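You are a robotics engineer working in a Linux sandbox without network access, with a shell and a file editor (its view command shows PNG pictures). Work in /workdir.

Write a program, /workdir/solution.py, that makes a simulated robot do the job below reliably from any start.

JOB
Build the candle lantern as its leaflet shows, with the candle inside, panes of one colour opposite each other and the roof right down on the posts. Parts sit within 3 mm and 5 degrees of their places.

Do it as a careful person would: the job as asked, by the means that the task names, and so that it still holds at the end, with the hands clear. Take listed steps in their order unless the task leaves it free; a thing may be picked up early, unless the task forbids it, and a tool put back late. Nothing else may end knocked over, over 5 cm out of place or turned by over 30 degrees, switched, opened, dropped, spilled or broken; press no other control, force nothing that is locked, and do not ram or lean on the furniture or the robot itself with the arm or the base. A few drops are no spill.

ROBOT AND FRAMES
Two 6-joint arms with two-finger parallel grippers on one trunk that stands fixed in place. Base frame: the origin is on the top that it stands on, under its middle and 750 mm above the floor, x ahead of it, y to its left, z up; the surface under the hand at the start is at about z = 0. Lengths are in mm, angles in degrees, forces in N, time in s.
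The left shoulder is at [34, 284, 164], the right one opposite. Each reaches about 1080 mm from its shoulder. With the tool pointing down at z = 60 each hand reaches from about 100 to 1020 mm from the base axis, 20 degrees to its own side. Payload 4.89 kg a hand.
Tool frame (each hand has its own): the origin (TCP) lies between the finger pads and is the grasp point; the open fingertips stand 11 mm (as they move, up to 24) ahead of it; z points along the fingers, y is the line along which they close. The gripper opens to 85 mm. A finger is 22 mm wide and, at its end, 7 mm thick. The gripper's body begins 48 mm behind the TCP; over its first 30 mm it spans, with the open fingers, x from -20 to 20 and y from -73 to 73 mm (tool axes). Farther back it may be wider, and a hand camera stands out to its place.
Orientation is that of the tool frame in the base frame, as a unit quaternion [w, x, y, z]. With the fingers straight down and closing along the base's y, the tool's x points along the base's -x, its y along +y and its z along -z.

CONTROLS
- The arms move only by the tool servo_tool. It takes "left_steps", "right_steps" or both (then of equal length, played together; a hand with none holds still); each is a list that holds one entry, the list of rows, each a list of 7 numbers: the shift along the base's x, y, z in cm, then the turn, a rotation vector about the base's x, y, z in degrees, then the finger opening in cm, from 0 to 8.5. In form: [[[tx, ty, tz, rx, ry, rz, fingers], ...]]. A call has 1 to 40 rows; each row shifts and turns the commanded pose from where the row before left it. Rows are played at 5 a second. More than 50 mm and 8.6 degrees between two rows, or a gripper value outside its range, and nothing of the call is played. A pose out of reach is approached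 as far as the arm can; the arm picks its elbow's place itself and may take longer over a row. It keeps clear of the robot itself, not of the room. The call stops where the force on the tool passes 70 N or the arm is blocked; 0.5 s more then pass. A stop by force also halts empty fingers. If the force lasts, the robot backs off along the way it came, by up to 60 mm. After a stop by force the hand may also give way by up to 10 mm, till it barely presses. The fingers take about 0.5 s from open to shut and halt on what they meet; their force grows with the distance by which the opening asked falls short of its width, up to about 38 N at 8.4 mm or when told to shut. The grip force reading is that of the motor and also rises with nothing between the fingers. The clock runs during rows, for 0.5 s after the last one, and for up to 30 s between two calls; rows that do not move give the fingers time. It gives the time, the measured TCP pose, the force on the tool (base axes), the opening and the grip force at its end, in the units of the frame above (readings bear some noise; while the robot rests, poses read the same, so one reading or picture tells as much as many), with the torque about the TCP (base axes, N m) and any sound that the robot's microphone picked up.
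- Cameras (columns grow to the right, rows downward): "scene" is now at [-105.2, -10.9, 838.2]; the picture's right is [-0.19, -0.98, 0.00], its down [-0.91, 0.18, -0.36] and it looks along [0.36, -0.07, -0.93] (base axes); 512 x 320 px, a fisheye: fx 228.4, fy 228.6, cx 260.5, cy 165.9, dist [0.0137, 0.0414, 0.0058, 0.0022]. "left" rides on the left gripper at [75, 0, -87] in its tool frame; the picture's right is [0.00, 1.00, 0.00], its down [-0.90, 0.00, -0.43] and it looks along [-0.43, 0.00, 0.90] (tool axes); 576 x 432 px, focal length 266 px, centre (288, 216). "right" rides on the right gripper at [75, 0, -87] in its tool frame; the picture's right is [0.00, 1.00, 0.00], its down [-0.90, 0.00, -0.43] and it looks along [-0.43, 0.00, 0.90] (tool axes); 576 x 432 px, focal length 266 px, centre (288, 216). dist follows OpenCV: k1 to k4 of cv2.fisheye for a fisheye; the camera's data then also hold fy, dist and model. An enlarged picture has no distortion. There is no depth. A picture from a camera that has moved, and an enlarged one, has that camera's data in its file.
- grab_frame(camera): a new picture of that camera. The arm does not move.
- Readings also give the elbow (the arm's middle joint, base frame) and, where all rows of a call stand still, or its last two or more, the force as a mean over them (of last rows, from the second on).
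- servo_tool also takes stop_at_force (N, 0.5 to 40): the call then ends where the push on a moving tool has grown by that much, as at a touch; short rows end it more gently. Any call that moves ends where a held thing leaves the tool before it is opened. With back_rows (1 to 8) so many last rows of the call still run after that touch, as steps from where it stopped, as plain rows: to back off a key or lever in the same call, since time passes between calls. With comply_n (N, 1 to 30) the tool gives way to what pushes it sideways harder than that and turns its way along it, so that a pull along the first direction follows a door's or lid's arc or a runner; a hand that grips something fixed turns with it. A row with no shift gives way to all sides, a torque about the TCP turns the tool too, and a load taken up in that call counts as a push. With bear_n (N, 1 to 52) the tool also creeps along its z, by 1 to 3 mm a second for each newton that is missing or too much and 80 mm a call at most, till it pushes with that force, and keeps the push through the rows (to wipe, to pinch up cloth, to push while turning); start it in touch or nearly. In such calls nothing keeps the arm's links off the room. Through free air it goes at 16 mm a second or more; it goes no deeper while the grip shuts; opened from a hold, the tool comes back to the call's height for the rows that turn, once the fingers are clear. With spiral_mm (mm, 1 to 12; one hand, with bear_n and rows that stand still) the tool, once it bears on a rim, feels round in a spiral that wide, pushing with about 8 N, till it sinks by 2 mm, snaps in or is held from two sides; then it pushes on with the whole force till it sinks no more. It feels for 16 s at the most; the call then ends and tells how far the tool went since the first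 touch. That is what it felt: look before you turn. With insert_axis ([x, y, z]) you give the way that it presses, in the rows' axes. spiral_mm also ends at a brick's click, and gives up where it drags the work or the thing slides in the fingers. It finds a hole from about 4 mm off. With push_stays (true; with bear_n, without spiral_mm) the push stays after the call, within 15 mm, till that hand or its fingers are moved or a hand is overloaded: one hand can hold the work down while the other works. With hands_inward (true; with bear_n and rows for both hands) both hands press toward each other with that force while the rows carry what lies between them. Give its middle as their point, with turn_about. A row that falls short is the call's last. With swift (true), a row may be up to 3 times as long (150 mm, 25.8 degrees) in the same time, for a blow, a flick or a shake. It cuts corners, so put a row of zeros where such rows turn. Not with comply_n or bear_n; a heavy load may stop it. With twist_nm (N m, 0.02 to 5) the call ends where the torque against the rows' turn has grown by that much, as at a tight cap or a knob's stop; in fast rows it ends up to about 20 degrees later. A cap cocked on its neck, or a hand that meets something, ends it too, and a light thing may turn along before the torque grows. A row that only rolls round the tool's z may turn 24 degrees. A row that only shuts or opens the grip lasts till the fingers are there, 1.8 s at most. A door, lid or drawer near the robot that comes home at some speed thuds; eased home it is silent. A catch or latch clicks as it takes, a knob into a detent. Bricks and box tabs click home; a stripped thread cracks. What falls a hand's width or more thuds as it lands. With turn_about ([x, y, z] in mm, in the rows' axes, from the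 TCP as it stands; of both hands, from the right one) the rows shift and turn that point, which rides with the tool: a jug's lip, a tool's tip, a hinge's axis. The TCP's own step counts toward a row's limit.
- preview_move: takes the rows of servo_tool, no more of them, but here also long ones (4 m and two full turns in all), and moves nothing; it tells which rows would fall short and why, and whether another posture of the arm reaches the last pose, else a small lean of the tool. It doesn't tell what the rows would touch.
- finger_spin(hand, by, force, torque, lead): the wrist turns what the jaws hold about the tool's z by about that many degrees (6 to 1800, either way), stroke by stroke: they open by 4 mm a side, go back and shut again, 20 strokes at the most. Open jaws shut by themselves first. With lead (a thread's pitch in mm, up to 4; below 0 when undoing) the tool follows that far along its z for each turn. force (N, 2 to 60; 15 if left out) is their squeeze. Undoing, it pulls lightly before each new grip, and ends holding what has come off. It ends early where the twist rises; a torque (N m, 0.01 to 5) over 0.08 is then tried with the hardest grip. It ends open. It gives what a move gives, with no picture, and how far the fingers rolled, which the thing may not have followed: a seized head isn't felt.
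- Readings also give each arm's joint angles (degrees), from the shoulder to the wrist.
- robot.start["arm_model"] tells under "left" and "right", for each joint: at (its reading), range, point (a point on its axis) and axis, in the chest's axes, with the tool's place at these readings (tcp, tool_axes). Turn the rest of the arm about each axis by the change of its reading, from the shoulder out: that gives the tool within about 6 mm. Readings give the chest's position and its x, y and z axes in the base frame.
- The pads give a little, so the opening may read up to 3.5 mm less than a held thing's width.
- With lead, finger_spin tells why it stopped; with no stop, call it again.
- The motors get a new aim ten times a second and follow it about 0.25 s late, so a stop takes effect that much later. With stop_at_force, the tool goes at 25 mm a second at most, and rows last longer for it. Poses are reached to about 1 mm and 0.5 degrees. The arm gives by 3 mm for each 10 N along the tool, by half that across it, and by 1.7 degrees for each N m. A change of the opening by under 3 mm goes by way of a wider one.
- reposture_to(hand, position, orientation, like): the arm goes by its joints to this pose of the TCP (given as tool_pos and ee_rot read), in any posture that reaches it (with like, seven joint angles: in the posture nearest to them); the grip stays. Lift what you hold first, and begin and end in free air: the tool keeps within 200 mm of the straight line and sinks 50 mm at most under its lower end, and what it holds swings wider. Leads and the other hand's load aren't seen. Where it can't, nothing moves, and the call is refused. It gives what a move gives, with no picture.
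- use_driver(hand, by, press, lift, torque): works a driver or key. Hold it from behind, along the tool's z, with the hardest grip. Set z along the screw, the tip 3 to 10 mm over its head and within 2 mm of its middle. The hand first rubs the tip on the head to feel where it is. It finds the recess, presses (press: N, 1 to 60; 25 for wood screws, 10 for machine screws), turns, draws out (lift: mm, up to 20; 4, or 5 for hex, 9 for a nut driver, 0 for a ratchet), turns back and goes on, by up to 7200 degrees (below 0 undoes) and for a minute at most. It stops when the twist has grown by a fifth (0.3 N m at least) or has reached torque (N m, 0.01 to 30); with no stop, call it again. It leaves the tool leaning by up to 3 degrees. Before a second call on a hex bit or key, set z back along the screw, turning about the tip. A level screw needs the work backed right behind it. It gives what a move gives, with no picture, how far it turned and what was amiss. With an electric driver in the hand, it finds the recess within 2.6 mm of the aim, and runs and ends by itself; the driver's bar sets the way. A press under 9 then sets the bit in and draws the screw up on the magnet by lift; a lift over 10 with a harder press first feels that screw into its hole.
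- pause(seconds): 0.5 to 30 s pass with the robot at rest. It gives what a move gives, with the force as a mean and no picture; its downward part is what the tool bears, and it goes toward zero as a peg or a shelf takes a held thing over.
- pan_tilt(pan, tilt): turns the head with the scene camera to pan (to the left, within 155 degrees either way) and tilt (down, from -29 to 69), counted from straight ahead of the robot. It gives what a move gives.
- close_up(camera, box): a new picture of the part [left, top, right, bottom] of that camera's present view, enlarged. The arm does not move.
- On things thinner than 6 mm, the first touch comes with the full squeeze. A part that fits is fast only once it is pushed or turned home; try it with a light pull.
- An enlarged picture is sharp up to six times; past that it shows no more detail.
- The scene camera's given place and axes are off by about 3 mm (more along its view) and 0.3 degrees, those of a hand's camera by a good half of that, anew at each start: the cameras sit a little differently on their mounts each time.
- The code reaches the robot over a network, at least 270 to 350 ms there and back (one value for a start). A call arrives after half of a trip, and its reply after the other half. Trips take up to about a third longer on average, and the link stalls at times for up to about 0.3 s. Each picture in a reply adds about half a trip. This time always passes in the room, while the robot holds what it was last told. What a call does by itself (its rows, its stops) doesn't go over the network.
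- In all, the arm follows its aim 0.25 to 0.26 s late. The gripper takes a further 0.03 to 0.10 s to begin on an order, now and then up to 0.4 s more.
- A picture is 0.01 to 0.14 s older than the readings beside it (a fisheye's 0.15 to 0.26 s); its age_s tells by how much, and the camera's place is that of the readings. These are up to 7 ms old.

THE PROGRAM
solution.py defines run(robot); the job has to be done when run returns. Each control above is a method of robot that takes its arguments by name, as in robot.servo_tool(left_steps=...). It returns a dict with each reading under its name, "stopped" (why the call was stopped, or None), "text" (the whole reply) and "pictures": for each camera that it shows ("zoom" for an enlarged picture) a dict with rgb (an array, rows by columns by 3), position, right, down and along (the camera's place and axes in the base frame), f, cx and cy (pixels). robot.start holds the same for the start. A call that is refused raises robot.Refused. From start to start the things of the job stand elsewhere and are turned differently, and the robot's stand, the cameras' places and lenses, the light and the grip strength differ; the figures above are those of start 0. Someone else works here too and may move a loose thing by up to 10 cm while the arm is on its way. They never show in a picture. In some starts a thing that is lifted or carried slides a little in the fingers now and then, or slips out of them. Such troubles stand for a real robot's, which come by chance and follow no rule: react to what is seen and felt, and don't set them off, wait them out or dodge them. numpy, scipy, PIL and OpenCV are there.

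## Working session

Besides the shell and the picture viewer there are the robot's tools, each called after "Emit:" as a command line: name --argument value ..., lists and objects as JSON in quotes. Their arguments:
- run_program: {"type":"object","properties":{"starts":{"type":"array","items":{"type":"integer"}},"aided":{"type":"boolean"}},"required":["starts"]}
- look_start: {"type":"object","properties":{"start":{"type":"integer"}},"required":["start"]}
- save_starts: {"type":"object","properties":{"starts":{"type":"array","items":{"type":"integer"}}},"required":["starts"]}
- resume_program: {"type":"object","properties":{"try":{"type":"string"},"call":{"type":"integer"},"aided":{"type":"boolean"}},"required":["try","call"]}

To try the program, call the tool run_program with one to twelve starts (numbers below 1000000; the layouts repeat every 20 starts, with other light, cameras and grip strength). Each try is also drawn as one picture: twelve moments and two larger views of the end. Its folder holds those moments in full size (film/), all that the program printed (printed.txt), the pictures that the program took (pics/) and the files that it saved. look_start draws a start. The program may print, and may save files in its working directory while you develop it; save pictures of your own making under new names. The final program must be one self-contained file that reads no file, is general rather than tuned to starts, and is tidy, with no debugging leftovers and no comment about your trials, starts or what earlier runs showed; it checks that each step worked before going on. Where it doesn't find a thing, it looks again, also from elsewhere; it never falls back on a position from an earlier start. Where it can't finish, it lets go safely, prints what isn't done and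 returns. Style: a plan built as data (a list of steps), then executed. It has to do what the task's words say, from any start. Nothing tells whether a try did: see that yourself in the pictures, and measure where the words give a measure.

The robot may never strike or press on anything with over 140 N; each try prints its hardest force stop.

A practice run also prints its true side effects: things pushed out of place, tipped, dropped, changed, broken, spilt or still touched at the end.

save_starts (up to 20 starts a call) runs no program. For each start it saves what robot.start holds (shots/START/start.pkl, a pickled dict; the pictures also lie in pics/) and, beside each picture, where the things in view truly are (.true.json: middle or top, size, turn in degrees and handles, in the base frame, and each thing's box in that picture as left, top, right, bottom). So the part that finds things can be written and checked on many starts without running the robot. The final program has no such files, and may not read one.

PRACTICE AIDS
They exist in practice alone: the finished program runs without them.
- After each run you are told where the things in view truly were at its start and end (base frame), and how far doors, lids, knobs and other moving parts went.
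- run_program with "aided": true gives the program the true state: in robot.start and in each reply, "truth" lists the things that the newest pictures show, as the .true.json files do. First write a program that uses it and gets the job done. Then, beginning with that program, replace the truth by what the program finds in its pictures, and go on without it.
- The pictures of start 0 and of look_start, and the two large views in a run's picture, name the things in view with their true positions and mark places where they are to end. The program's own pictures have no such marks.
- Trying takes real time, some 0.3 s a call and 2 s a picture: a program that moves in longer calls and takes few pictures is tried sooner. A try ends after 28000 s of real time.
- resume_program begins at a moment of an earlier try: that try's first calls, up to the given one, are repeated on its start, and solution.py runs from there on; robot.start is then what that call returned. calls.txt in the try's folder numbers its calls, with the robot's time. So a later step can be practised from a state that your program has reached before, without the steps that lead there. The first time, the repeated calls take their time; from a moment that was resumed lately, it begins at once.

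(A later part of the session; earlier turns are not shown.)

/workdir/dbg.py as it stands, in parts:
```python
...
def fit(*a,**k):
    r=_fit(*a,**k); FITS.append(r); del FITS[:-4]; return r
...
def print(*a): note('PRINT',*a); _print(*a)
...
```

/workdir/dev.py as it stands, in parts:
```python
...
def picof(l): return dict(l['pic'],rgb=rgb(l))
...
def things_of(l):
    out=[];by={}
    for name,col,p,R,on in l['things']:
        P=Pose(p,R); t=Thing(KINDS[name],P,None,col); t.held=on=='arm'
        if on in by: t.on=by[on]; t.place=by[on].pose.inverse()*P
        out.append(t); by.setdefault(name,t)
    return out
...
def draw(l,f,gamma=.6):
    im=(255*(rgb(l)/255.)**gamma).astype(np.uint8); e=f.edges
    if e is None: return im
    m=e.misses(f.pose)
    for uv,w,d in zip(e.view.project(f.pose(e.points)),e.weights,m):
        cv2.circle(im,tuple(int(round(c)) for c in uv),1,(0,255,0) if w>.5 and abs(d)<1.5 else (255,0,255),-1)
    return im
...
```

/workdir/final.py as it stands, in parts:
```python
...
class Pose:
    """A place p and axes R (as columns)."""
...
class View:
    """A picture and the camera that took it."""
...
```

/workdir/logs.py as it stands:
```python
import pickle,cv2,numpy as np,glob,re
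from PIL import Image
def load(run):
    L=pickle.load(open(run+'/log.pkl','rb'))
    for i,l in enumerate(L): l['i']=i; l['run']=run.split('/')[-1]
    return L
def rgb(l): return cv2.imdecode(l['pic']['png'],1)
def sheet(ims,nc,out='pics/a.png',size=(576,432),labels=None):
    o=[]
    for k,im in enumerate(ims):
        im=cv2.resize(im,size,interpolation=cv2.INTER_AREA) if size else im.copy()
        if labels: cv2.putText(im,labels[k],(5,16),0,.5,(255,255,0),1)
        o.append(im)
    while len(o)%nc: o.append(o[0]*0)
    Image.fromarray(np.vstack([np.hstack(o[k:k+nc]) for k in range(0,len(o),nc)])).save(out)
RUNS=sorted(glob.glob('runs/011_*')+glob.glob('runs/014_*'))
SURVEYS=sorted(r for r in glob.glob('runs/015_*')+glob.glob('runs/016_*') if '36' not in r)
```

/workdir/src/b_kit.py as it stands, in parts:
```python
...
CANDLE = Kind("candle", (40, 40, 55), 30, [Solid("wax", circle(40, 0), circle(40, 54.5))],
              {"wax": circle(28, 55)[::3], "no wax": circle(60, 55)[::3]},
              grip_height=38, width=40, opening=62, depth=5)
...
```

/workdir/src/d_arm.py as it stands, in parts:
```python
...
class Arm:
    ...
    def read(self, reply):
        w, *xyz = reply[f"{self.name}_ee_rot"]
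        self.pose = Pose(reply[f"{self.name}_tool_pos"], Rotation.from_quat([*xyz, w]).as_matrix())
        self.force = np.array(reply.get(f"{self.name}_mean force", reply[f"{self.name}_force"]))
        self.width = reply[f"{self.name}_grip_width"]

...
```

```bash
cd /workdir && cat runs/018_start100/notes.txt | cut -c1-170 | head -150
```

```text
[2 t=10] survey [np.float64(-588.0), np.float64(736.0)] [('base', [314.0, -35.0], -22), ('lock', [328.0, 130.0], -1), ('rack', [251.0, -296.0], -82), ('ndle', [185.0, -13
[6 t=36] cal left [-1.7 -0.1  1.8] [1.0, 1.0, 1.0, 1.0] [ 0.6 -0.2  0. ] yaw 0.3 tilt 0
[10 t=61] cal right [-1.5 -0.6 -3.4] [1.0, 0.99, 1.0, 1.0] [ 0.6 -0.4  0. ] yaw -0.1 tilt 0
[10 t=68] TAKE candle left [ 184.6 -138.7] [ 3. -0.  0.] h 38.0
[11 t=73]  track take andle [1.0, 1.0] 90 moved 4.3 err [ 0.3 -0.6 -0.5] yaw 0.0 tilt 0
[12 t=82]  track take andle [0.94, 0.94] 153 moved 0.9 err [ 1.2 -0.5 -0.5] yaw 0.0 tilt 0
[13 t=90]  track take andle [0.69, 0.69] 196 moved 0.3 err [ 1.  -0.3 -0.5] yaw 0.0 tilt 0
[14 t=98]  slide candle lean 0 true [1.3 0.3 0.2] tilt 0 fit -0.2 0.7 used 0.0 w 39.4
[14 t=98]  track put base [1.0, 1.0] 72 moved 0.3 err [ 0.4 -0.1  0. ] yaw 0.1 tilt 0
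[15 t=107]  slide candle lean 0 true [ 0.2 -0.   0.1] tilt 0 fit 0.7 0.7 used 0.0 w 39.4
[15 t=107]  track put base [0.92, 0.91] 64 moved 0.3 err [ 0.7 -0.2  0. ] yaw -0.0 tilt 0
[15 t=118]  insert candle [-0.2 -0.6  0.2] [1.  0.7 1.5]
[16 t=126]  track check base [0.98, 0.98] 114 moved 0.1 err [ 0.7 -0.3  0. ] yaw 0.1 tilt 0
[16 t=126]  check candle 1.0 [-0.9 -0.3  1.5] err [ 0.6  0.5 -0.5] yaw 0.0 tilt 0
[16 t=126] TAKE post left [358.6 159.3] [-1. -0.  0.] h 100.0
[17 t=130]  track take block [0.84, 0.84] 544 moved 1.0 err [-0.  -0.2  0. ] yaw 0.4 tilt 0
[18 t=139]  track take block [0.78, 0.78] 577 moved 0.1 err [ 0.  -0.3  0. ] yaw 0.3 tilt 0
[19 t=144]  track take block [0.8, 0.8] 587 moved 0.4 err [ 0.4 -0.4  0. ] yaw 0.5 tilt 0
[20 t=153]  slide post lean 0 true [ 0.1 -0.2  0.2] tilt 0 fit -0.8 0.9 used 0.0 w 17.9
[20 t=153]  track put base [1.0, 1.0] 48 moved 0.2 err [ 0.7 -0.1  0. ] yaw 0.2 tilt 0
[21 t=163]  slide post lean 0 true [ 0.1 -0.1  0.5] tilt 0 fit -0.8 0.8 used 0.0 w 17.9
[21 t=163]  track put base [0.88, 0.88] 57 moved 0.2 err [ 0.5 -0.   0. ] yaw 0.4 tilt 0
[21 t=176]  insert post [ 0.2 -0.1  0.2] [1.2 0.5 1.2]
[22 t=183]  track check base [0.92, 0.91] 179 moved 0.2 err [0.5 0.2 0. ] yaw 0.1 tilt 0
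[22 t=183]  check post 0.9 [ 0.2  0.1 -0.7] err [ 0.3  0.  -0.5] yaw -0.9 tilt 0
[22 t=183] TAKE post left [298.6 158.8] [-0. -0.  0.] h 100.0
[23 t=188]  track take block [0.89, 0.88] 430 moved 0.1 err [ 0.4 -0.3  0. ] yaw 0.3 tilt 0
[24 t=194]  track take block [0.89, 0.89] 365 moved 0.4 err [ 0.7 -0.4  0. ] yaw 0.4 tilt 0
[25 t=202]  track take block [0.85, 0.85] 326 moved 0.1 err [ 0.6 -0.4  0. ] yaw 0.2 tilt 0
[26 t=210]  slide post lean 0 true [0.4 0.2 0.1] tilt 0 fit -0.8 0.8 used 0.0 w 18.0
[26 t=210]  track put base [0.96, 0.96] 90 moved 0.1 err [0.6 0.2 0. ] yaw 0.0 tilt 0
[27 t=220]  slide post lean 0 true [ 1.2 -0.1  1.4] tilt 0 fit 0.7 0.8 used 0.0 w 18.0
[27 t=220]  track put base [0.9, 0.91] 166 moved 0.5 err [1.1 0.2 0. ] yaw -0.2 tilt 0
[27 t=230]  insert post [-0.2 -0.3  1.5] [ 0.7 -0.2  1.3]
[28 t=237]  track check base [0.87, 0.88] 245 moved 0.5 err [ 0.9 -0.2  0. ] yaw 0.3 tilt 0
[28 t=237]  check post 1.0 [-0.1  0.1  1. ] err [ 0.8 -0.9 -0.5] yaw 0.3 tilt 0
[28 t=237] TAKE post left [298.2  99. ] [-1. -0.  0.] h 100.0
[29 t=241]  track take block [0.85, 0.85] 429 moved 0.5 err [0.6 0.1 0. ] yaw 0.3 tilt 0
[30 t=249]  track take block [0.9, 0.9] 373 moved 0.1 err [0.5 0.  0. ] yaw 0.3 tilt 0
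[31 t=254]  track take block [0.75, 0.76] 328 moved 0.6 err [ 1.1 -0.1  0. ] yaw 0.3 tilt 0
[32 t=263]  slide post lean 0 true [ 0.9  0.7 -0.7] tilt 0 fit -0.6 0.7 used 0.0 w 18.1
[32 t=263]  track put base [0.92, 0.92] 130 moved 0.4 err [ 0.6 -0.5  0. ] yaw 0.4 tilt 0
[33 t=274]  slide post lean 1 true [ 0.9  0.4 -0.4] tilt 1 fit -0.7 0.7 used 0.0 w 18.1
[33 t=274]  track put base [0.93, 0.93] 230 moved 0.2 err [ 0.7 -0.3  0. ] yaw 0.3 tilt 0
[33 t=287]  insert post [ 0.6  0.2 -0.4] [0.9 1.1 1.5]
[34 t=294]  track check base [0.97, 0.97] 272 moved 0.3 err [ 0.4 -0.2  0. ] yaw 0.2 tilt 0
[34 t=294]  check post 1.0 [ 0.5 -0.  -0.3] err [ 0.3 -0.1 -0.5] yaw 0.2 tilt 0
[34 t=294] TAKE post left [358.7  98.5] [-1. -0.  0.] h 100.0
[35 t=298]  track take block [0.89, 0.89] 369 moved 1.3 err [-0.2 -0.3  0. ] yaw 0.3 tilt 0
[36 t=305]  track take block [0.89, 0.89] 372 moved 0.2 err [-0.1 -0.5  0. ] yaw 0.3 tilt 0
[37 t=310]  track take block [0.86, 0.86] 366 moved 0.1 err [-0.1 -0.4  0. ] yaw 0.3 tilt 0
[38 t=319]  slide post lean 0 true [ 0.1 -0.   0. ] tilt 0 fit -1.4 0.8 used 0.0 w 17.9
[38 t=319]  track put base [0.87, 0.88] 167 moved 0.2 err [ 0.2 -0.3  0. ] yaw 0.1 tilt 0
[39 t=327]  slide post lean 0 true [0.4 0.1 1. ] tilt 0 fit 0.0 0.8 used 0.0 w 17.9
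[39 t=327]  track put base [0.83, 0.83] 307 moved 0.3 err [ 0.5 -0.4  0. ] yaw 0.1 tilt 0
[39 t=338]  insert post [-0.2  0.1  1. ] [ 0.8 -0.1  0.6]
[40 t=345]  track check base [0.92, 0.92] 342 moved 0.3 err [ 0.3 -0.1  0. ] yaw 0.2 tilt 0
[40 t=345]  check post 0.9 [ 0.1 -0.2  0.3] err [ 0.5 -0.2 -0.5] yaw 0.2 tilt 0
[40 t=351] TAKE pane left [ 179.7 -305.9] [-82.  -0.   0.] h 84.0
[41 t=354]  track take  rack [0.92, 0.92] 279 moved 2.9 err [0.4 0.3 0. ] yaw -0.2 tilt 0
[42 t=361]  track take  rack [0.88, 0.88] 252 moved 0.1 err [0.4 0.2 0. ] yaw -0.3 tilt 0
[43 t=369]  track take  rack [0.86, 0.86] 232 moved 0.2 err [ 0.3 -0.   0. ] yaw -0.3 tilt 0
[44 t=379]  slide pane lean 0 true [0.6 0.  0. ] tilt 0 fit -2.8 0.5 used 0.0 w 2.7
[44 t=379]  track put base [0.85, 0.85] 188 moved 0.6 err [ 0.7 -0.6  0. ] yaw 0.3 tilt 0
[45 t=386]  slide pane lean 0 true [0.5 0.2 0.2] tilt 0 fit 0.7 0.9 used 0.0 w 2.7
[45 t=386]  track put base [0.83, 0.83] 205 moved 0.4 err [ 0.6 -0.3  0. ] yaw 0.2 tilt 0
[45 t=400]  insert pane [-0.  -0.3  0.3] [-0.6 -0.2  0.1]
[46 t=407]  track check base [0.81, 0.81] 342 moved 0.0 err [ 0.6 -0.3  0. ] yaw 0.2 tilt 0
[46 t=407]  check pane 0.9 [-0.6  0.5 -1.3] err [ 0.4 -0.4  0. ] yaw 0.2 tilt 0
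[46 t=413] TAKE pane right [ 319.3 -285.6] [-82.  -0.   0.] h 84.0
[47 t=418]  track take  rack [0.97, 0.97] 385 moved 0.2 err [0.3 0.1 0. ] yaw -0.6 tilt 0
[48 t=426]  track take  rack [0.83, 0.83] 338 moved 0.4 err [ 0.6 -0.   0. ] yaw -0.6 tilt 0
[49 t=434]  track take  rack [0.8, 0.79] 243 moved 0.1 err [ 0.7 -0.1  0. ] yaw -0.6 tilt 0
[50 t=443]  slide pane lean -1 true [ 0.6 -0.3 -0.1] tilt 1 fit -1.8 1.0 used 0.0 w 2.7
[50 t=443]  track put base [0.87, 0.86] 206 moved 0.4 err [ 0.3 -0.1  0. ] yaw -0.1 tilt 0
[51 t=450]  slide pane lean 0 true [ 1.4  0.  -0.2] tilt 0 fit 0.1 1.0 used 0.0 w 2.7
[51 t=450]  track put base [0.88, 0.88] 205 moved 0.5 err [0.8 0.1 0. ] yaw -0.1 tilt 0
[51 t=465]  insert pane [-0.5 -1.   0. ] [0.3 0.7 0. ]
[52 t=472]  track check base [0.76, 0.76] 345 moved 0.6 err [ 0.5 -0.5  0. ] yaw 0.0 tilt 0
[52 t=472]  check pane 1.0 [-2.6  0.7  1.3] err [1.3 0.3 0. ] yaw 0.0 tilt 0
[52 t=472] TAKE pane right [ 224.2 -298.8] [97.  8.  0.] h 84.0
[53 t=479]  track take  rack [0.9, 0.9] 434 moved 0.8 err [-0.1 -0.4  0. ] yaw -0.5 tilt 0
[54 t=487]  track take  rack [0.87, 0.87] 434 moved 0.2 err [-0.3 -0.5  0. ] yaw -0.7 tilt 0
[55 t=496]  track take  rack [0.83, 0.83] 411 moved 0.4 err [-0.2 -0.9  0. ] yaw -0.5 tilt 0
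[56 t=505]  slide pane lean 8 true [-0.2 -0.   0.3] tilt 0 fit 0.2 1.0 used 0.0 w 3.0
[56 t=505]  track put base [0.82, 0.84] 165 moved 0.6 err [-0.  -0.9  0. ] yaw 0.0 tilt 0
[57 t=512]  slide pane lean 8 true [-0.4 -0.3  0.6] tilt 0 fit 0.1 1.0 used 0.0 w 3.0
[57 t=512]  track put base [0.84, 0.84] 174 moved 0.2 err [-0.1 -0.7  0. ] yaw 0.2 tilt 0
[57 t=528]  insert pane [-0.1 -0.   0.3] [-1.3 -0.5  1.3]
[58 t=535]  track check base [0.53, 0.53] 323 moved 0.0 err [-0.1 -0.7  0. ] yaw 0.2 tilt 0
[58 t=535] PRINT blue pane 1 between the posts: the base is not where it was
[61 t=547] survey [np.float64(-592.0), np.float64(740.0)] [('base', [309.0, -39.0], -22), ('lock', [327.0, 129.0], -1), ('rack', [248.0, -296.0], -83), ('roof', [153.0, 1
[61 t=547] TAKE pane right [271.7 -23.8] [68. -0.  0.] h 84.0
[62 t=554]  track take base [0.33, 0.43] 296 moved 0.0 err [-4.9  2.4  0. ] yaw 0.2 tilt 0
[62 t=554] PRINT blue pane 1 between the posts: the base is not where it was
[65 t=565] survey [np.float64(-596.0), np.float64(744.0)] [('base', [306.0, -39.0], -22), ('lock', [328.0, 129.0], -1), ('rack', [247.0, -296.0], -83), ('roof', [154.0, 1
[65 t=565] TAKE pane right [268.8 -24. ] [68. -0.  0.] h 84.0
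[66 t=573]  track take base [0.33, 0.34] 165 moved 0.0 err [-5.9  4.7  0. ] yaw 0.3 tilt 0
[66 t=573] PRINT blue pane 1 between the posts: the base is not where it was
[69 t=584] survey [np.float64(-864.0), np.float64(748.0)] [('base', [308.0, -38.0], -22), ('lock', [328.0, 129.0], -1), ('rack', [247.0, -296.0], -83), ('roof', [154.0, 1
[69 t=584] TAKE pane right [270.6 -23.4] [68. -0.  0.] h 84.0
[70 t=593]  track take base [0.22, 0.69] 358 moved 6.6 err [-0.3 -0.9  0. ] yaw -0.1 tilt 0
[71 t=599]  track take base [0.69, 0.68] 401 moved 0.4 err [ 0.1 -1.   0. ] yaw -0.1 tilt 0
[72 t=605]  track take base [0.64, 0.64] 446 moved 0.1 err [ 0.2 -0.9  0. ] yaw -0.1 tilt 0
[73 t=613]  slide pane lean 1 true [ 1.5 -0.1  0.1] tilt 0 fit 0.5 1.0 used 0.0 w 2.6
[73 t=613]  track put base [0.8, 0.79] 202 moved 0.7 err [-0.5 -0.7  0. ] yaw 0.1 tilt 0
[74 t=618]  slide pane lean 0 true [ 1.2  0.  -0.4] tilt 0 fit 0.5 1.0 used 0.0 w 2.6
[74 t=618]  track put base [0.84, 0.84] 205 moved 0.1 err [-0.5 -0.7  0. ] yaw 0.1 tilt 0
[74 t=632]  insert pane [ 0.4 -0.3 -0.1] [-0.5  1.8  1.1]
[75 t=638]  track check base [0.58, 0.58] 329 moved 0.6 err [ 0.1 -0.6  0. ] yaw -0.1 tilt 0
[75 t=638]  check pane 0.9 [-0.6 -3.5  2.7] err [0.5 0.9 0. ] yaw -0.1 tilt 0
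[75 t=638] TAKE pane right [ 271.3 -292.6] [-83.  -0.   0.] h 84.0
[76 t=646]  track take  rack [0.95, 0.95] 500 moved 0.9 err [0.4 0.2 0. ] yaw -0.6 tilt 0
[77 t=655]  track take  rack [0.82, 0.82] 462 moved 0.4 err [ 0.7 -0.1  0. ] yaw -0.5 tilt 0
[78 t=662]  track take  rack [0.81, 0.81] 461 moved 0.4 err [1. 0. 0.] yaw -0.6 tilt 0
[79 t=673]  slide pane lean -1 true [ 1.6  0.4 15.7] tilt 1 fit 17.4 0.5 used 17.4 w 2.6
[79 t=673]  track put base [0.72, 0.71] 207 moved 0.4 err [-0.2 -0.3  0. ] yaw -0.1 tilt 0
[80 t=680]  slide pane lean 0 true [ 1.2 -0.3 -1.3] tilt 0 fit -0.0 0.5 used 0.0 w 2.6
[80 t=680]  track put base [0.71, 0.71] 220 moved 0.2 err [-0.  -0.3  0. ] yaw -0.2 tilt 0
[80 t=690]  JAM pane [-0.6 -0.6 97.9] [ 0.2 -0.2  1.8]
[81 t=695]  slide pane lean 0 true [ 2.  -0.2 -1.5] tilt 0 fit -0.0 0.5 used 0.0 w 2.6
[81 t=695]  track put base [0.69, 0.69] 221 moved 0.1 err [ 0.  -0.3  0. ] yaw -0.1 tilt 0
[81 t=710]  insert pane [-0.3  0.1 -1.3] [ 0.5 -0.5  0.6]
[82 t=716]  track check base [0.59, 0.61] 332 moved 0.2 err [ 0.2 -0.4  0. ] yaw -0.0 tilt 0
[82 t=716]  check pane 0.9 [-1.5 -2.1  1.7] err [0.5 0.  0. ] yaw -0.0 tilt 0
[82 t=716] TAKE roof right [153.9 138.3] [81. -0.  0.] h 65.0
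[83 t=722]  track take roof [1.0, 1.0] 208 moved 0.6 err [ 0.7 -0.2  0. ] yaw 0.1 tilt 0
[84 t=731]  track take roof [0.95, 0.95] 191 moved 0.2 err [ 0.9 -0.3  0. ] yaw -0.1 tilt 0
[85 t=739]  track take roof [0.68, 0.67] 178 moved 0.8 err [ 1.6 -0.7  0. ] yaw 0.4 tilt 0
[86 t=750]  slide roof lean 0 true [ 1.9  0.3 -0.5] tilt 0 fit -1.5 0.8 used 0.0 w 26.1
[87 t=756]  slide roof lean 0 true [ 1.2 -0.2 -0.7] tilt 0 fit -1.6 0.8 used 0.0 w 26.1
[87 t=766]  insert roof [ 0.7  0.7 -0.1] [-0.2  1.4  0.4]
[88 t=772]  check roof 1.0 [0.3 0.6 0.1] err [ 0.4 -1.   0. ] yaw -0.0 tilt 0
[88 t=772] PRINT The lantern is built.
[88 t=776] cpu 60.0
```

```bash
cd /workdir && cat >> dev.py <<'E'

def view2(l):
    a=l['hand'] and types.SimpleNamespace(pose=Pose(*l['tool']),width=l['width'],mount=Pose(*l['mount']))
    return View(picof(l),a)
E
cat > t21.py <<'E'
exec(open('dev.py').read())
import sys
ims=[];lab=[]
for a in sys.argv[1:]:
    r,idx=a.split(':'); L=load(glob.glob('runs/*'+r)[-1])
    for i in map(int,idx.split(',')):
        l=L[i]; T=things_of(l); v=view2(l); f=fit(v,T,T[0],[2.5,2.5,0,0,0,2.5]); ims.append(draw(l,f)); lab.append(f'{r} {i} {l["tag"]} {f.support:.2f}')
sheet(ims,3,labels=lab)
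E
grep -n "PRINT" -B3 runs/018_start10[237]/notes.txt | cut -c1-190 | grep -v slide | head -70; python3 t21.py start100:58,62,82,70
```

```text
runs/018_start102/notes.txt-4-[10 t=62] TAKE candle right [ 201.4 -169.3] [ 3. -0.  0.] h 38.0
runs/018_start102/notes.txt-5-[11 t=68]  track take andle [1.0, 1.0] 88 moved 1.7 err [-0.1  0.1 -0.5] yaw -0.0 tilt 0
runs/018_start102/notes.txt-6-[12 t=79]  track take andle [0.04, 0.02] 151 moved 0.0 err [-56.4 -42.   -0.5] yaw -0.0 tilt 0
runs/018_start102/notes.txt:7:[12 t=79] PRINT candle into the round recess: the candle is not where it was
--
runs/018_start102/notes.txt-10-[16 t=97]  track take andle [1.0, 1.0] 88 moved 2.9 err [-0.   0.2 -0.5] yaw 0.0 tilt 0
runs/018_start102/notes.txt-11-[17 t=108]  track take andle [0.91, 0.91] 151 moved 0.8 err [ 0.7  0.  -0.5] yaw 0.0 tilt 0
runs/018_start102/notes.txt-12-[18 t=114]  track take andle [0.48, 0.47] 194 moved 0.0 err [ 0.7  0.  -0.5] yaw 0.0 tilt 0
runs/018_start102/notes.txt:13:[18 t=114] PRINT candle into the round recess: the candle is not where it was
--
runs/018_start102/notes.txt-106-[72 t=623]  track take  rack [0.81, 0.8] 464 moved 0.4 err [0.7 0.2 0. ] yaw 0.4 tilt 0
runs/018_start102/notes.txt-108-[73 t=635]  track put base [0.51, 0.39] 195 moved 0.0 err [0.8 0.4 0. ] yaw -0.1 tilt 0
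runs/018_start102/notes.txt:109:[73 t=635] PRINT blue pane 2 between the posts: the base is not where it was
--
runs/018_start102/notes.txt-124-[84 t=724]  insert roof [-0.2  1.1  0. ] [-0.4  0.1 -0.2]
runs/018_start102/notes.txt-125-[85 t=730]  check roof 0.8 [-0.6  1.2 -0.4] err [ 1.2 -0.9  0. ] yaw -0.2 tilt 0
runs/018_start102/notes.txt:126:[85 t=730] PRINT The lantern is built.
--
runs/018_start103/notes.txt-91-[58 t=516]  track put base [0.87, 0.87] 201 moved 0.2 err [-0.  -0.7  0. ] yaw -0.0 tilt 0
runs/018_start103/notes.txt-92-[58 t=530]  insert pane [-0.1  0.8  0.1] [0.2 0.1 1. ]
runs/018_start103/notes.txt-93-[59 t=537]  track check base [0.45, 0.51] 322 moved 0.0 err [-0.  -0.7  0. ] yaw -0.0 tilt 0
runs/018_start103/notes.txt:94:[59 t=537] PRINT blue pane 1 between the posts: the base is not where it was
runs/018_start103/notes.txt-95-[62 t=550] survey [np.float64(-544.0), np.float64(740.0)] [('base', [170.0, 16.0], -13), ('lock', [317.0, 206.0], 5), ('rack', [240.0, -230.0], -69), ('roof', 
runs/018_start103/notes.txt-96-[62 t=550] TAKE pane right [209.5   6.4] [76. -0.  0.] h 84.0
runs/018_start103/notes.txt-97-[63 t=558]  track take base [0.36, 0.54] 174 moved 0.0 err [-3.2 -0.9  0. ] yaw -0.5 tilt 0
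runs/018_start103/notes.txt:98:[63 t=558] PRINT blue pane 1 between the posts: the base is not where it was
--
runs/018_start103/notes.txt-107-[71 t=609]  track put base [0.78, 0.78] 204 moved 0.2 err [0.1 0.4 0. ] yaw -0.5 tilt 0
runs/018_start103/notes.txt-108-[71 t=625]  insert pane [-0.5 -0.1  0.1] [-0.2  0.  -0.8]
runs/018_start103/notes.txt-109-[72 t=631]  track check base [0.59, 0.58] 338 moved 0.3 err [0.2 0.7 0. ] yaw -0.5 tilt 0
runs/018_start103/notes.txt:110:[72 t=631] PRINT blue pane 1 between the posts: the pane is not right down
--
runs/018_start103/notes.txt-142-[88 t=782]  track put base [0.78, 0.77] 201 moved 0.4 err [0.2 0.  0. ] yaw -0.5 tilt 0
runs/018_start103/notes.txt-143-[88 t=797]  insert pane [-1.4  0.2  0.7] [-0.8  1.1  0.1]
runs/018_start103/notes.txt:144:[88 t=802] PRINT blue pane 1 between the posts: the pane does not go into its seat
--
runs/018_start103/notes.txt-163-[99 t=905]  JAM pane [ -1.2  -1.4 103.4] [-0.4  0.1  0.5]
runs/018_start103/notes.txt-165-[100 t=909]  track put base [0.48, 0.48] 203 moved 0.0 err [-0.1  1.4  0. ] yaw -1.1 tilt 0
runs/018_start103/notes.txt:166:[100 t=909] PRINT blue pane 1 between the posts: the base is not where it was
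runs/018_start103/notes.txt:167:[100 t=909] PRINT Giving up, as it failed 5 times. Not done: blue pane 1 between the posts; blue pane 2 between the posts; roof down on the posts
runs/018_start103/notes.txt-169-[101 t=916]  track put base [0.41, 0.51] 187 moved 0.0 err [-0.1  1.4  0. ] yaw -1.1 tilt 0
runs/018_start103/notes.txt:170:[101 t=916] PRINT Clearing the right hand: the base is not where it was
--
runs/018_start107/notes.txt-97-[62 t=566]  track put base [0.6, 0.65] 200 moved 0.8 err [ 0.8 -1.2  0. ] yaw 0.1 tilt 0
runs/018_start107/notes.txt-99-[63 t=572]  track put base [0.46, 0.54] 169 moved 0.0 err [ 0.8 -1.2  0. ] yaw 0.1 tilt 0
runs/018_start107/notes.txt:100:[63 t=572] PRINT blue pane 2 between the posts: the base is not where it was
--
runs/018_start107/notes.txt-105-[68 t=599]  track put base [0.81, 0.81] 204 moved 0.1 err [ 0.2 -0.5  0. ] yaw 0.2 tilt 0
runs/018_start107/notes.txt-106-[68 t=614]  insert pane [0.3 1.  0. ] [-0.1 -0.5  0.8]
runs/018_start107/notes.txt-107-[69 t=621]  track check base [0.5, 0.5] 339 moved 0.0 err [ 0.2 -0.5  0. ] yaw 0.2 tilt 0
runs/018_start107/notes.txt:108:[69 t=621] PRINT blue pane 2 between the posts: the base is not where it was
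--
runs/018_start107/notes.txt-117-[77 t=671]  track put base [0.77, 0.77] 204 moved 0.4 err [ 0.5 -0.5  0. ] yaw 0.2 tilt 0
runs/018_start107/notes.txt-118-[77 t=687]  insert pane [-0.1  0.  -0.1] [ 0.1 -0.7  1.4]
runs/018_start107/notes.txt-119-[78 t=694]  track check base [0.5, 0.5] 337 moved 0.0 err [ 0.5 -0.5  0. ] yaw 0.2 tilt 0
runs/018_start107/notes.txt:120:[78 t=694] PRINT blue pane 2 between the posts: the base is not where it was
--
runs/018_start107/notes.txt-129-[86 t=743]  track put base [0.83, 0.83] 205 moved 0.1 err [ 0.2 -0.5  0. ] yaw 0.1 tilt 0
runs/018_start107/notes.txt-130-[86 t=756]  insert pane [-0.1  0.1  0.1] [-0.6 -0.3 -0.2]
runs/018_start107/notes.txt-131-[87 t=763]  track check base [0.53, 0.53] 337 moved 0.0 err [ 0.2 -0.5  0. ] yaw 0.1 tilt 0
runs/018_start107/notes.txt:132:[87 t=763] PRINT blue pane 2 between the posts: the base is not where it was
--
runs/018_start107/notes.txt-141-[95 t=811]  track put base [0.82, 0.82] 201 moved 0.4 err [ 0.6 -0.9  0. ] yaw 0.3 tilt 0
runs/018_start107/notes.txt-142-[95 t=826]  insert pane [0.3 0.2 0.2] [ 0.1 -0.8  0.7]
runs/018_start107/notes.txt-143-[96 t=833]  track check base [0.55, 0.54] 342 moved 0.0 err [ 0.6 -0.9  0. ] yaw 0.3 tilt 0
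runs/018_start107/notes.txt:144:[96 t=833] PRINT blue pane 2 between the posts: the base is not where it was
runs/018_start107/notes.txt:145:[96 t=833] PRINT Giving up, as it failed 5 times. Not done: blue pane 2 between the posts; roof down on the posts
```

View /workdir/pics/a.png

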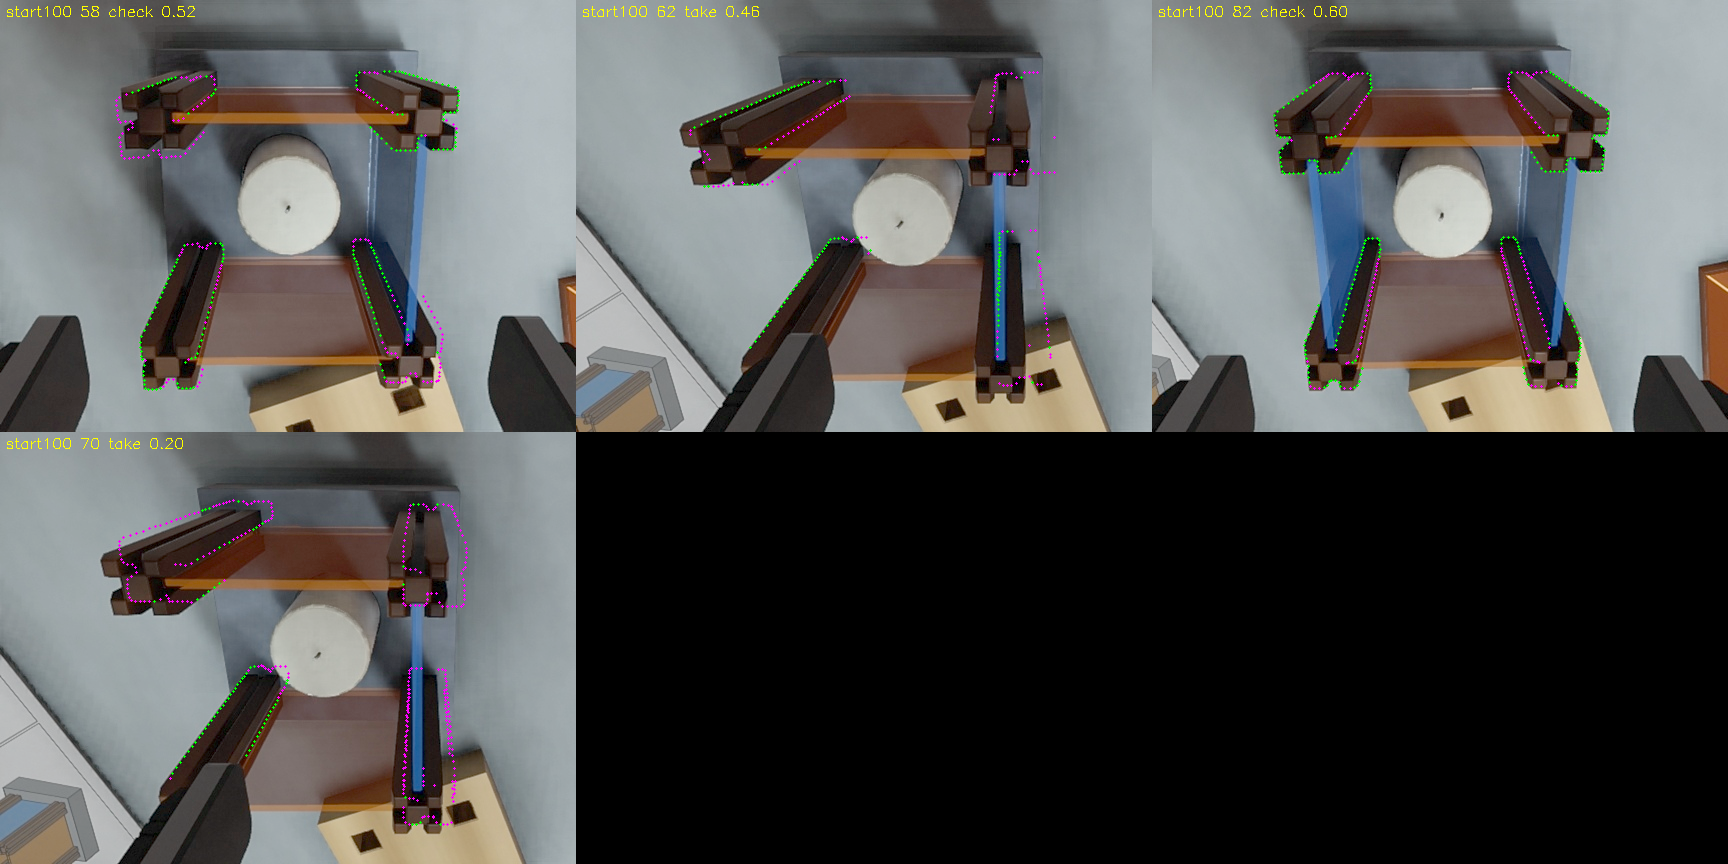

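```bash
cd /workdir && sed -n '107,166p' runs/018_start103/notes.txt | grep -v "track" | cut -c1-150; grep -h "slide" runs/018*/notes.txt | grep -v "used 0.0"; python3 - <<'E'
exec(open('dev.py').read())
L=load('runs/018_start102'); print(L[0]['keys'],L[2]['keys'],L[3]['keys'])
ims=[]
for i in (11,12,17,18):
    l=L[i]; T=things_of(l); t=[t for t in T if t.kind is CANDLE][0]; f=fit(view2(l),T,t,[2.5,2.5,0,0,0,0]); ims.append(draw(l,f))
sheet(ims,4,size=(480,360))
E
```

```text
[71 t=625]  insert pane [-0.5 -0.1  0.1] [-0.2  0.  -0.8]
[72 t=631] PRINT blue pane 1 between the posts: the pane is not right down
[75 t=642] survey [np.float64(-864.0), np.float64(748.0)] [('base', [171.0, 19.0], -13), ('lock', [319.0, 203.0], 5), ('rack', [240.0, -230.0], -69), 
[75 t=642] TAKE pane right [132.3  22.5] [77. -0.  0.] h 84.0
[79 t=671]  slide pane lean 0 true [-4.   0.3  5.8] tilt 0 fit 2.5 0.5 used 0.0 w 2.9
[80 t=678]  slide pane lean 0 true [-4.1 -0.2  5.8] tilt 0 fit -0.2 0.5 used 0.0 w 2.9
[80 t=686]  JAM pane [ -0.5  -0.  103. ] [ 0.1  0.5 -0.5]
[81 t=692]  slide pane lean 0 true [-5.7  0.4  4.6] tilt 3 fit 0.5 0.5 used 0.0 w 2.9
[81 t=697]  JAM pane [1.000e-01 1.000e-01 1.028e+02] [0.1 0.8 0.2]
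[82 t=704]  slide pane lean 0 true [-5.5 -0.6  5.4] tilt 3 fit -0.2 0.5 used 0.0 w 2.9
[82 t=711]  JAM pane [ -1.3   0.6 102.3] [-0.5 -0.1  0. ]
[83 t=718]  slide pane lean 0 true [-5.4 -0.1  4.7] tilt 3 fit 0.7 0.5 used 0.0 w 2.9
[83 t=726]  JAM pane [ -1.2  -0.2 102.3] [ 0.1 -0.9 -0.4]
[84 t=733]  slide pane lean 0 true [-5.3 -0.3  5.1] tilt 3 fit 0.6 0.5 used 0.0 w 2.9
[84 t=742]  JAM pane [ -1.1  -0.  102.4] [-0.6 -0.1  1.5]
[85 t=749]  slide pane lean 0 true [-5.2 -0.4  4.8] tilt 3 fit 0.5 0.4 used 0.0 w 2.9
[85 t=757]  JAM pane [  0.3   0.5 103. ] [ 0.6 -0.7  0.4]
[86 t=764]  slide pane lean 0 true [-5.9  0.1  5.3] tilt 4 fit 0.8 0.5 used 0.0 w 2.9
[86 t=773]  JAM pane [ -0.3  -0.3 102.5] [ 0.9 -1.2  0.8]
[87 t=776]  slide pane lean 0 true [-6.   0.1  4.4] tilt 3 fit 0.9 0.5 used 0.0 w 2.9
[88 t=782]  slide pane lean 0 true [-5.8 -0.   5.6] tilt 4 fit 0.8 0.5 used 0.0 w 2.9
[88 t=797]  insert pane [-1.4  0.2  0.7] [-0.8  1.1  0.1]
[88 t=802] PRINT blue pane 1 between the posts: the pane does not go into its seat
[91 t=813] survey [np.float64(-868.0), np.float64(752.0)] [('base', [171.0, 18.0], -13), ('lock', [316.0, 207.0], 5), ('rack', [240.0, -230.0], -69), 
[91 t=813] TAKE pane right [132.4  22.3] [77. -0.  0.] h 84.0
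[95 t=844]  slide pane lean 0 true [-6.   0.4  6.3] tilt 0 fit 1.5 0.5 used 0.0 w 2.9
[96 t=851]  slide pane lean 0 true [-5.4 -0.3  5.6] tilt 0 fit 0.3 0.5 used 0.0 w 2.9
[96 t=860]  JAM pane [ -0.4  -0.8 103.9] [-0.2  0.5 -0.2]
[97 t=867]  slide pane lean 0 true [-6.2  0.5  4.8] tilt 2 fit 0.2 0.5 used 0.0 w 2.9
[97 t=876]  JAM pane [ -0.2  -0.8 103.3] [ 0.4 -0.3 -0.2]
[98 t=882]  slide pane lean 0 true [-6.5  0.2  5.1] tilt 2 fit 0.3 0.5 used 0.0 w 2.9
[98 t=890]  JAM pane [ -2.    0.8 103.4] [-1.5 -0.2  1.2]
[99 t=896]  slide pane lean 0 true [-6.6 -0.1  5.5] tilt 2 fit 0.0 0.5 used 0.0 w 2.9
[99 t=905]  JAM pane [ -1.2  -1.4 103.4] [-0.4  0.1  0.5]
[100 t=909]  slide pane lean 0 true [-6.3 -0.4  5.4] tilt 2 fit -0.2 0.5 used 0.0 w 2.9
[100 t=909] PRINT blue pane 1 between the posts: the base is not where it was
[79 t=673]  slide pane lean -1 true [ 1.6  0.4 15.7] tilt 1 fit 17.4 0.5 used 17.4 w 2.6
['stopped', 'text', 'taken', 'truth', 'pictures'] ['stopped', 'text', '2.21 times; it has an f, cx and cy of its own', 'truth', 'pictures'] ['stopped', 'text', '2.29 times; it has an f, cx and cy of its own', 'truth', 'pictures']
```

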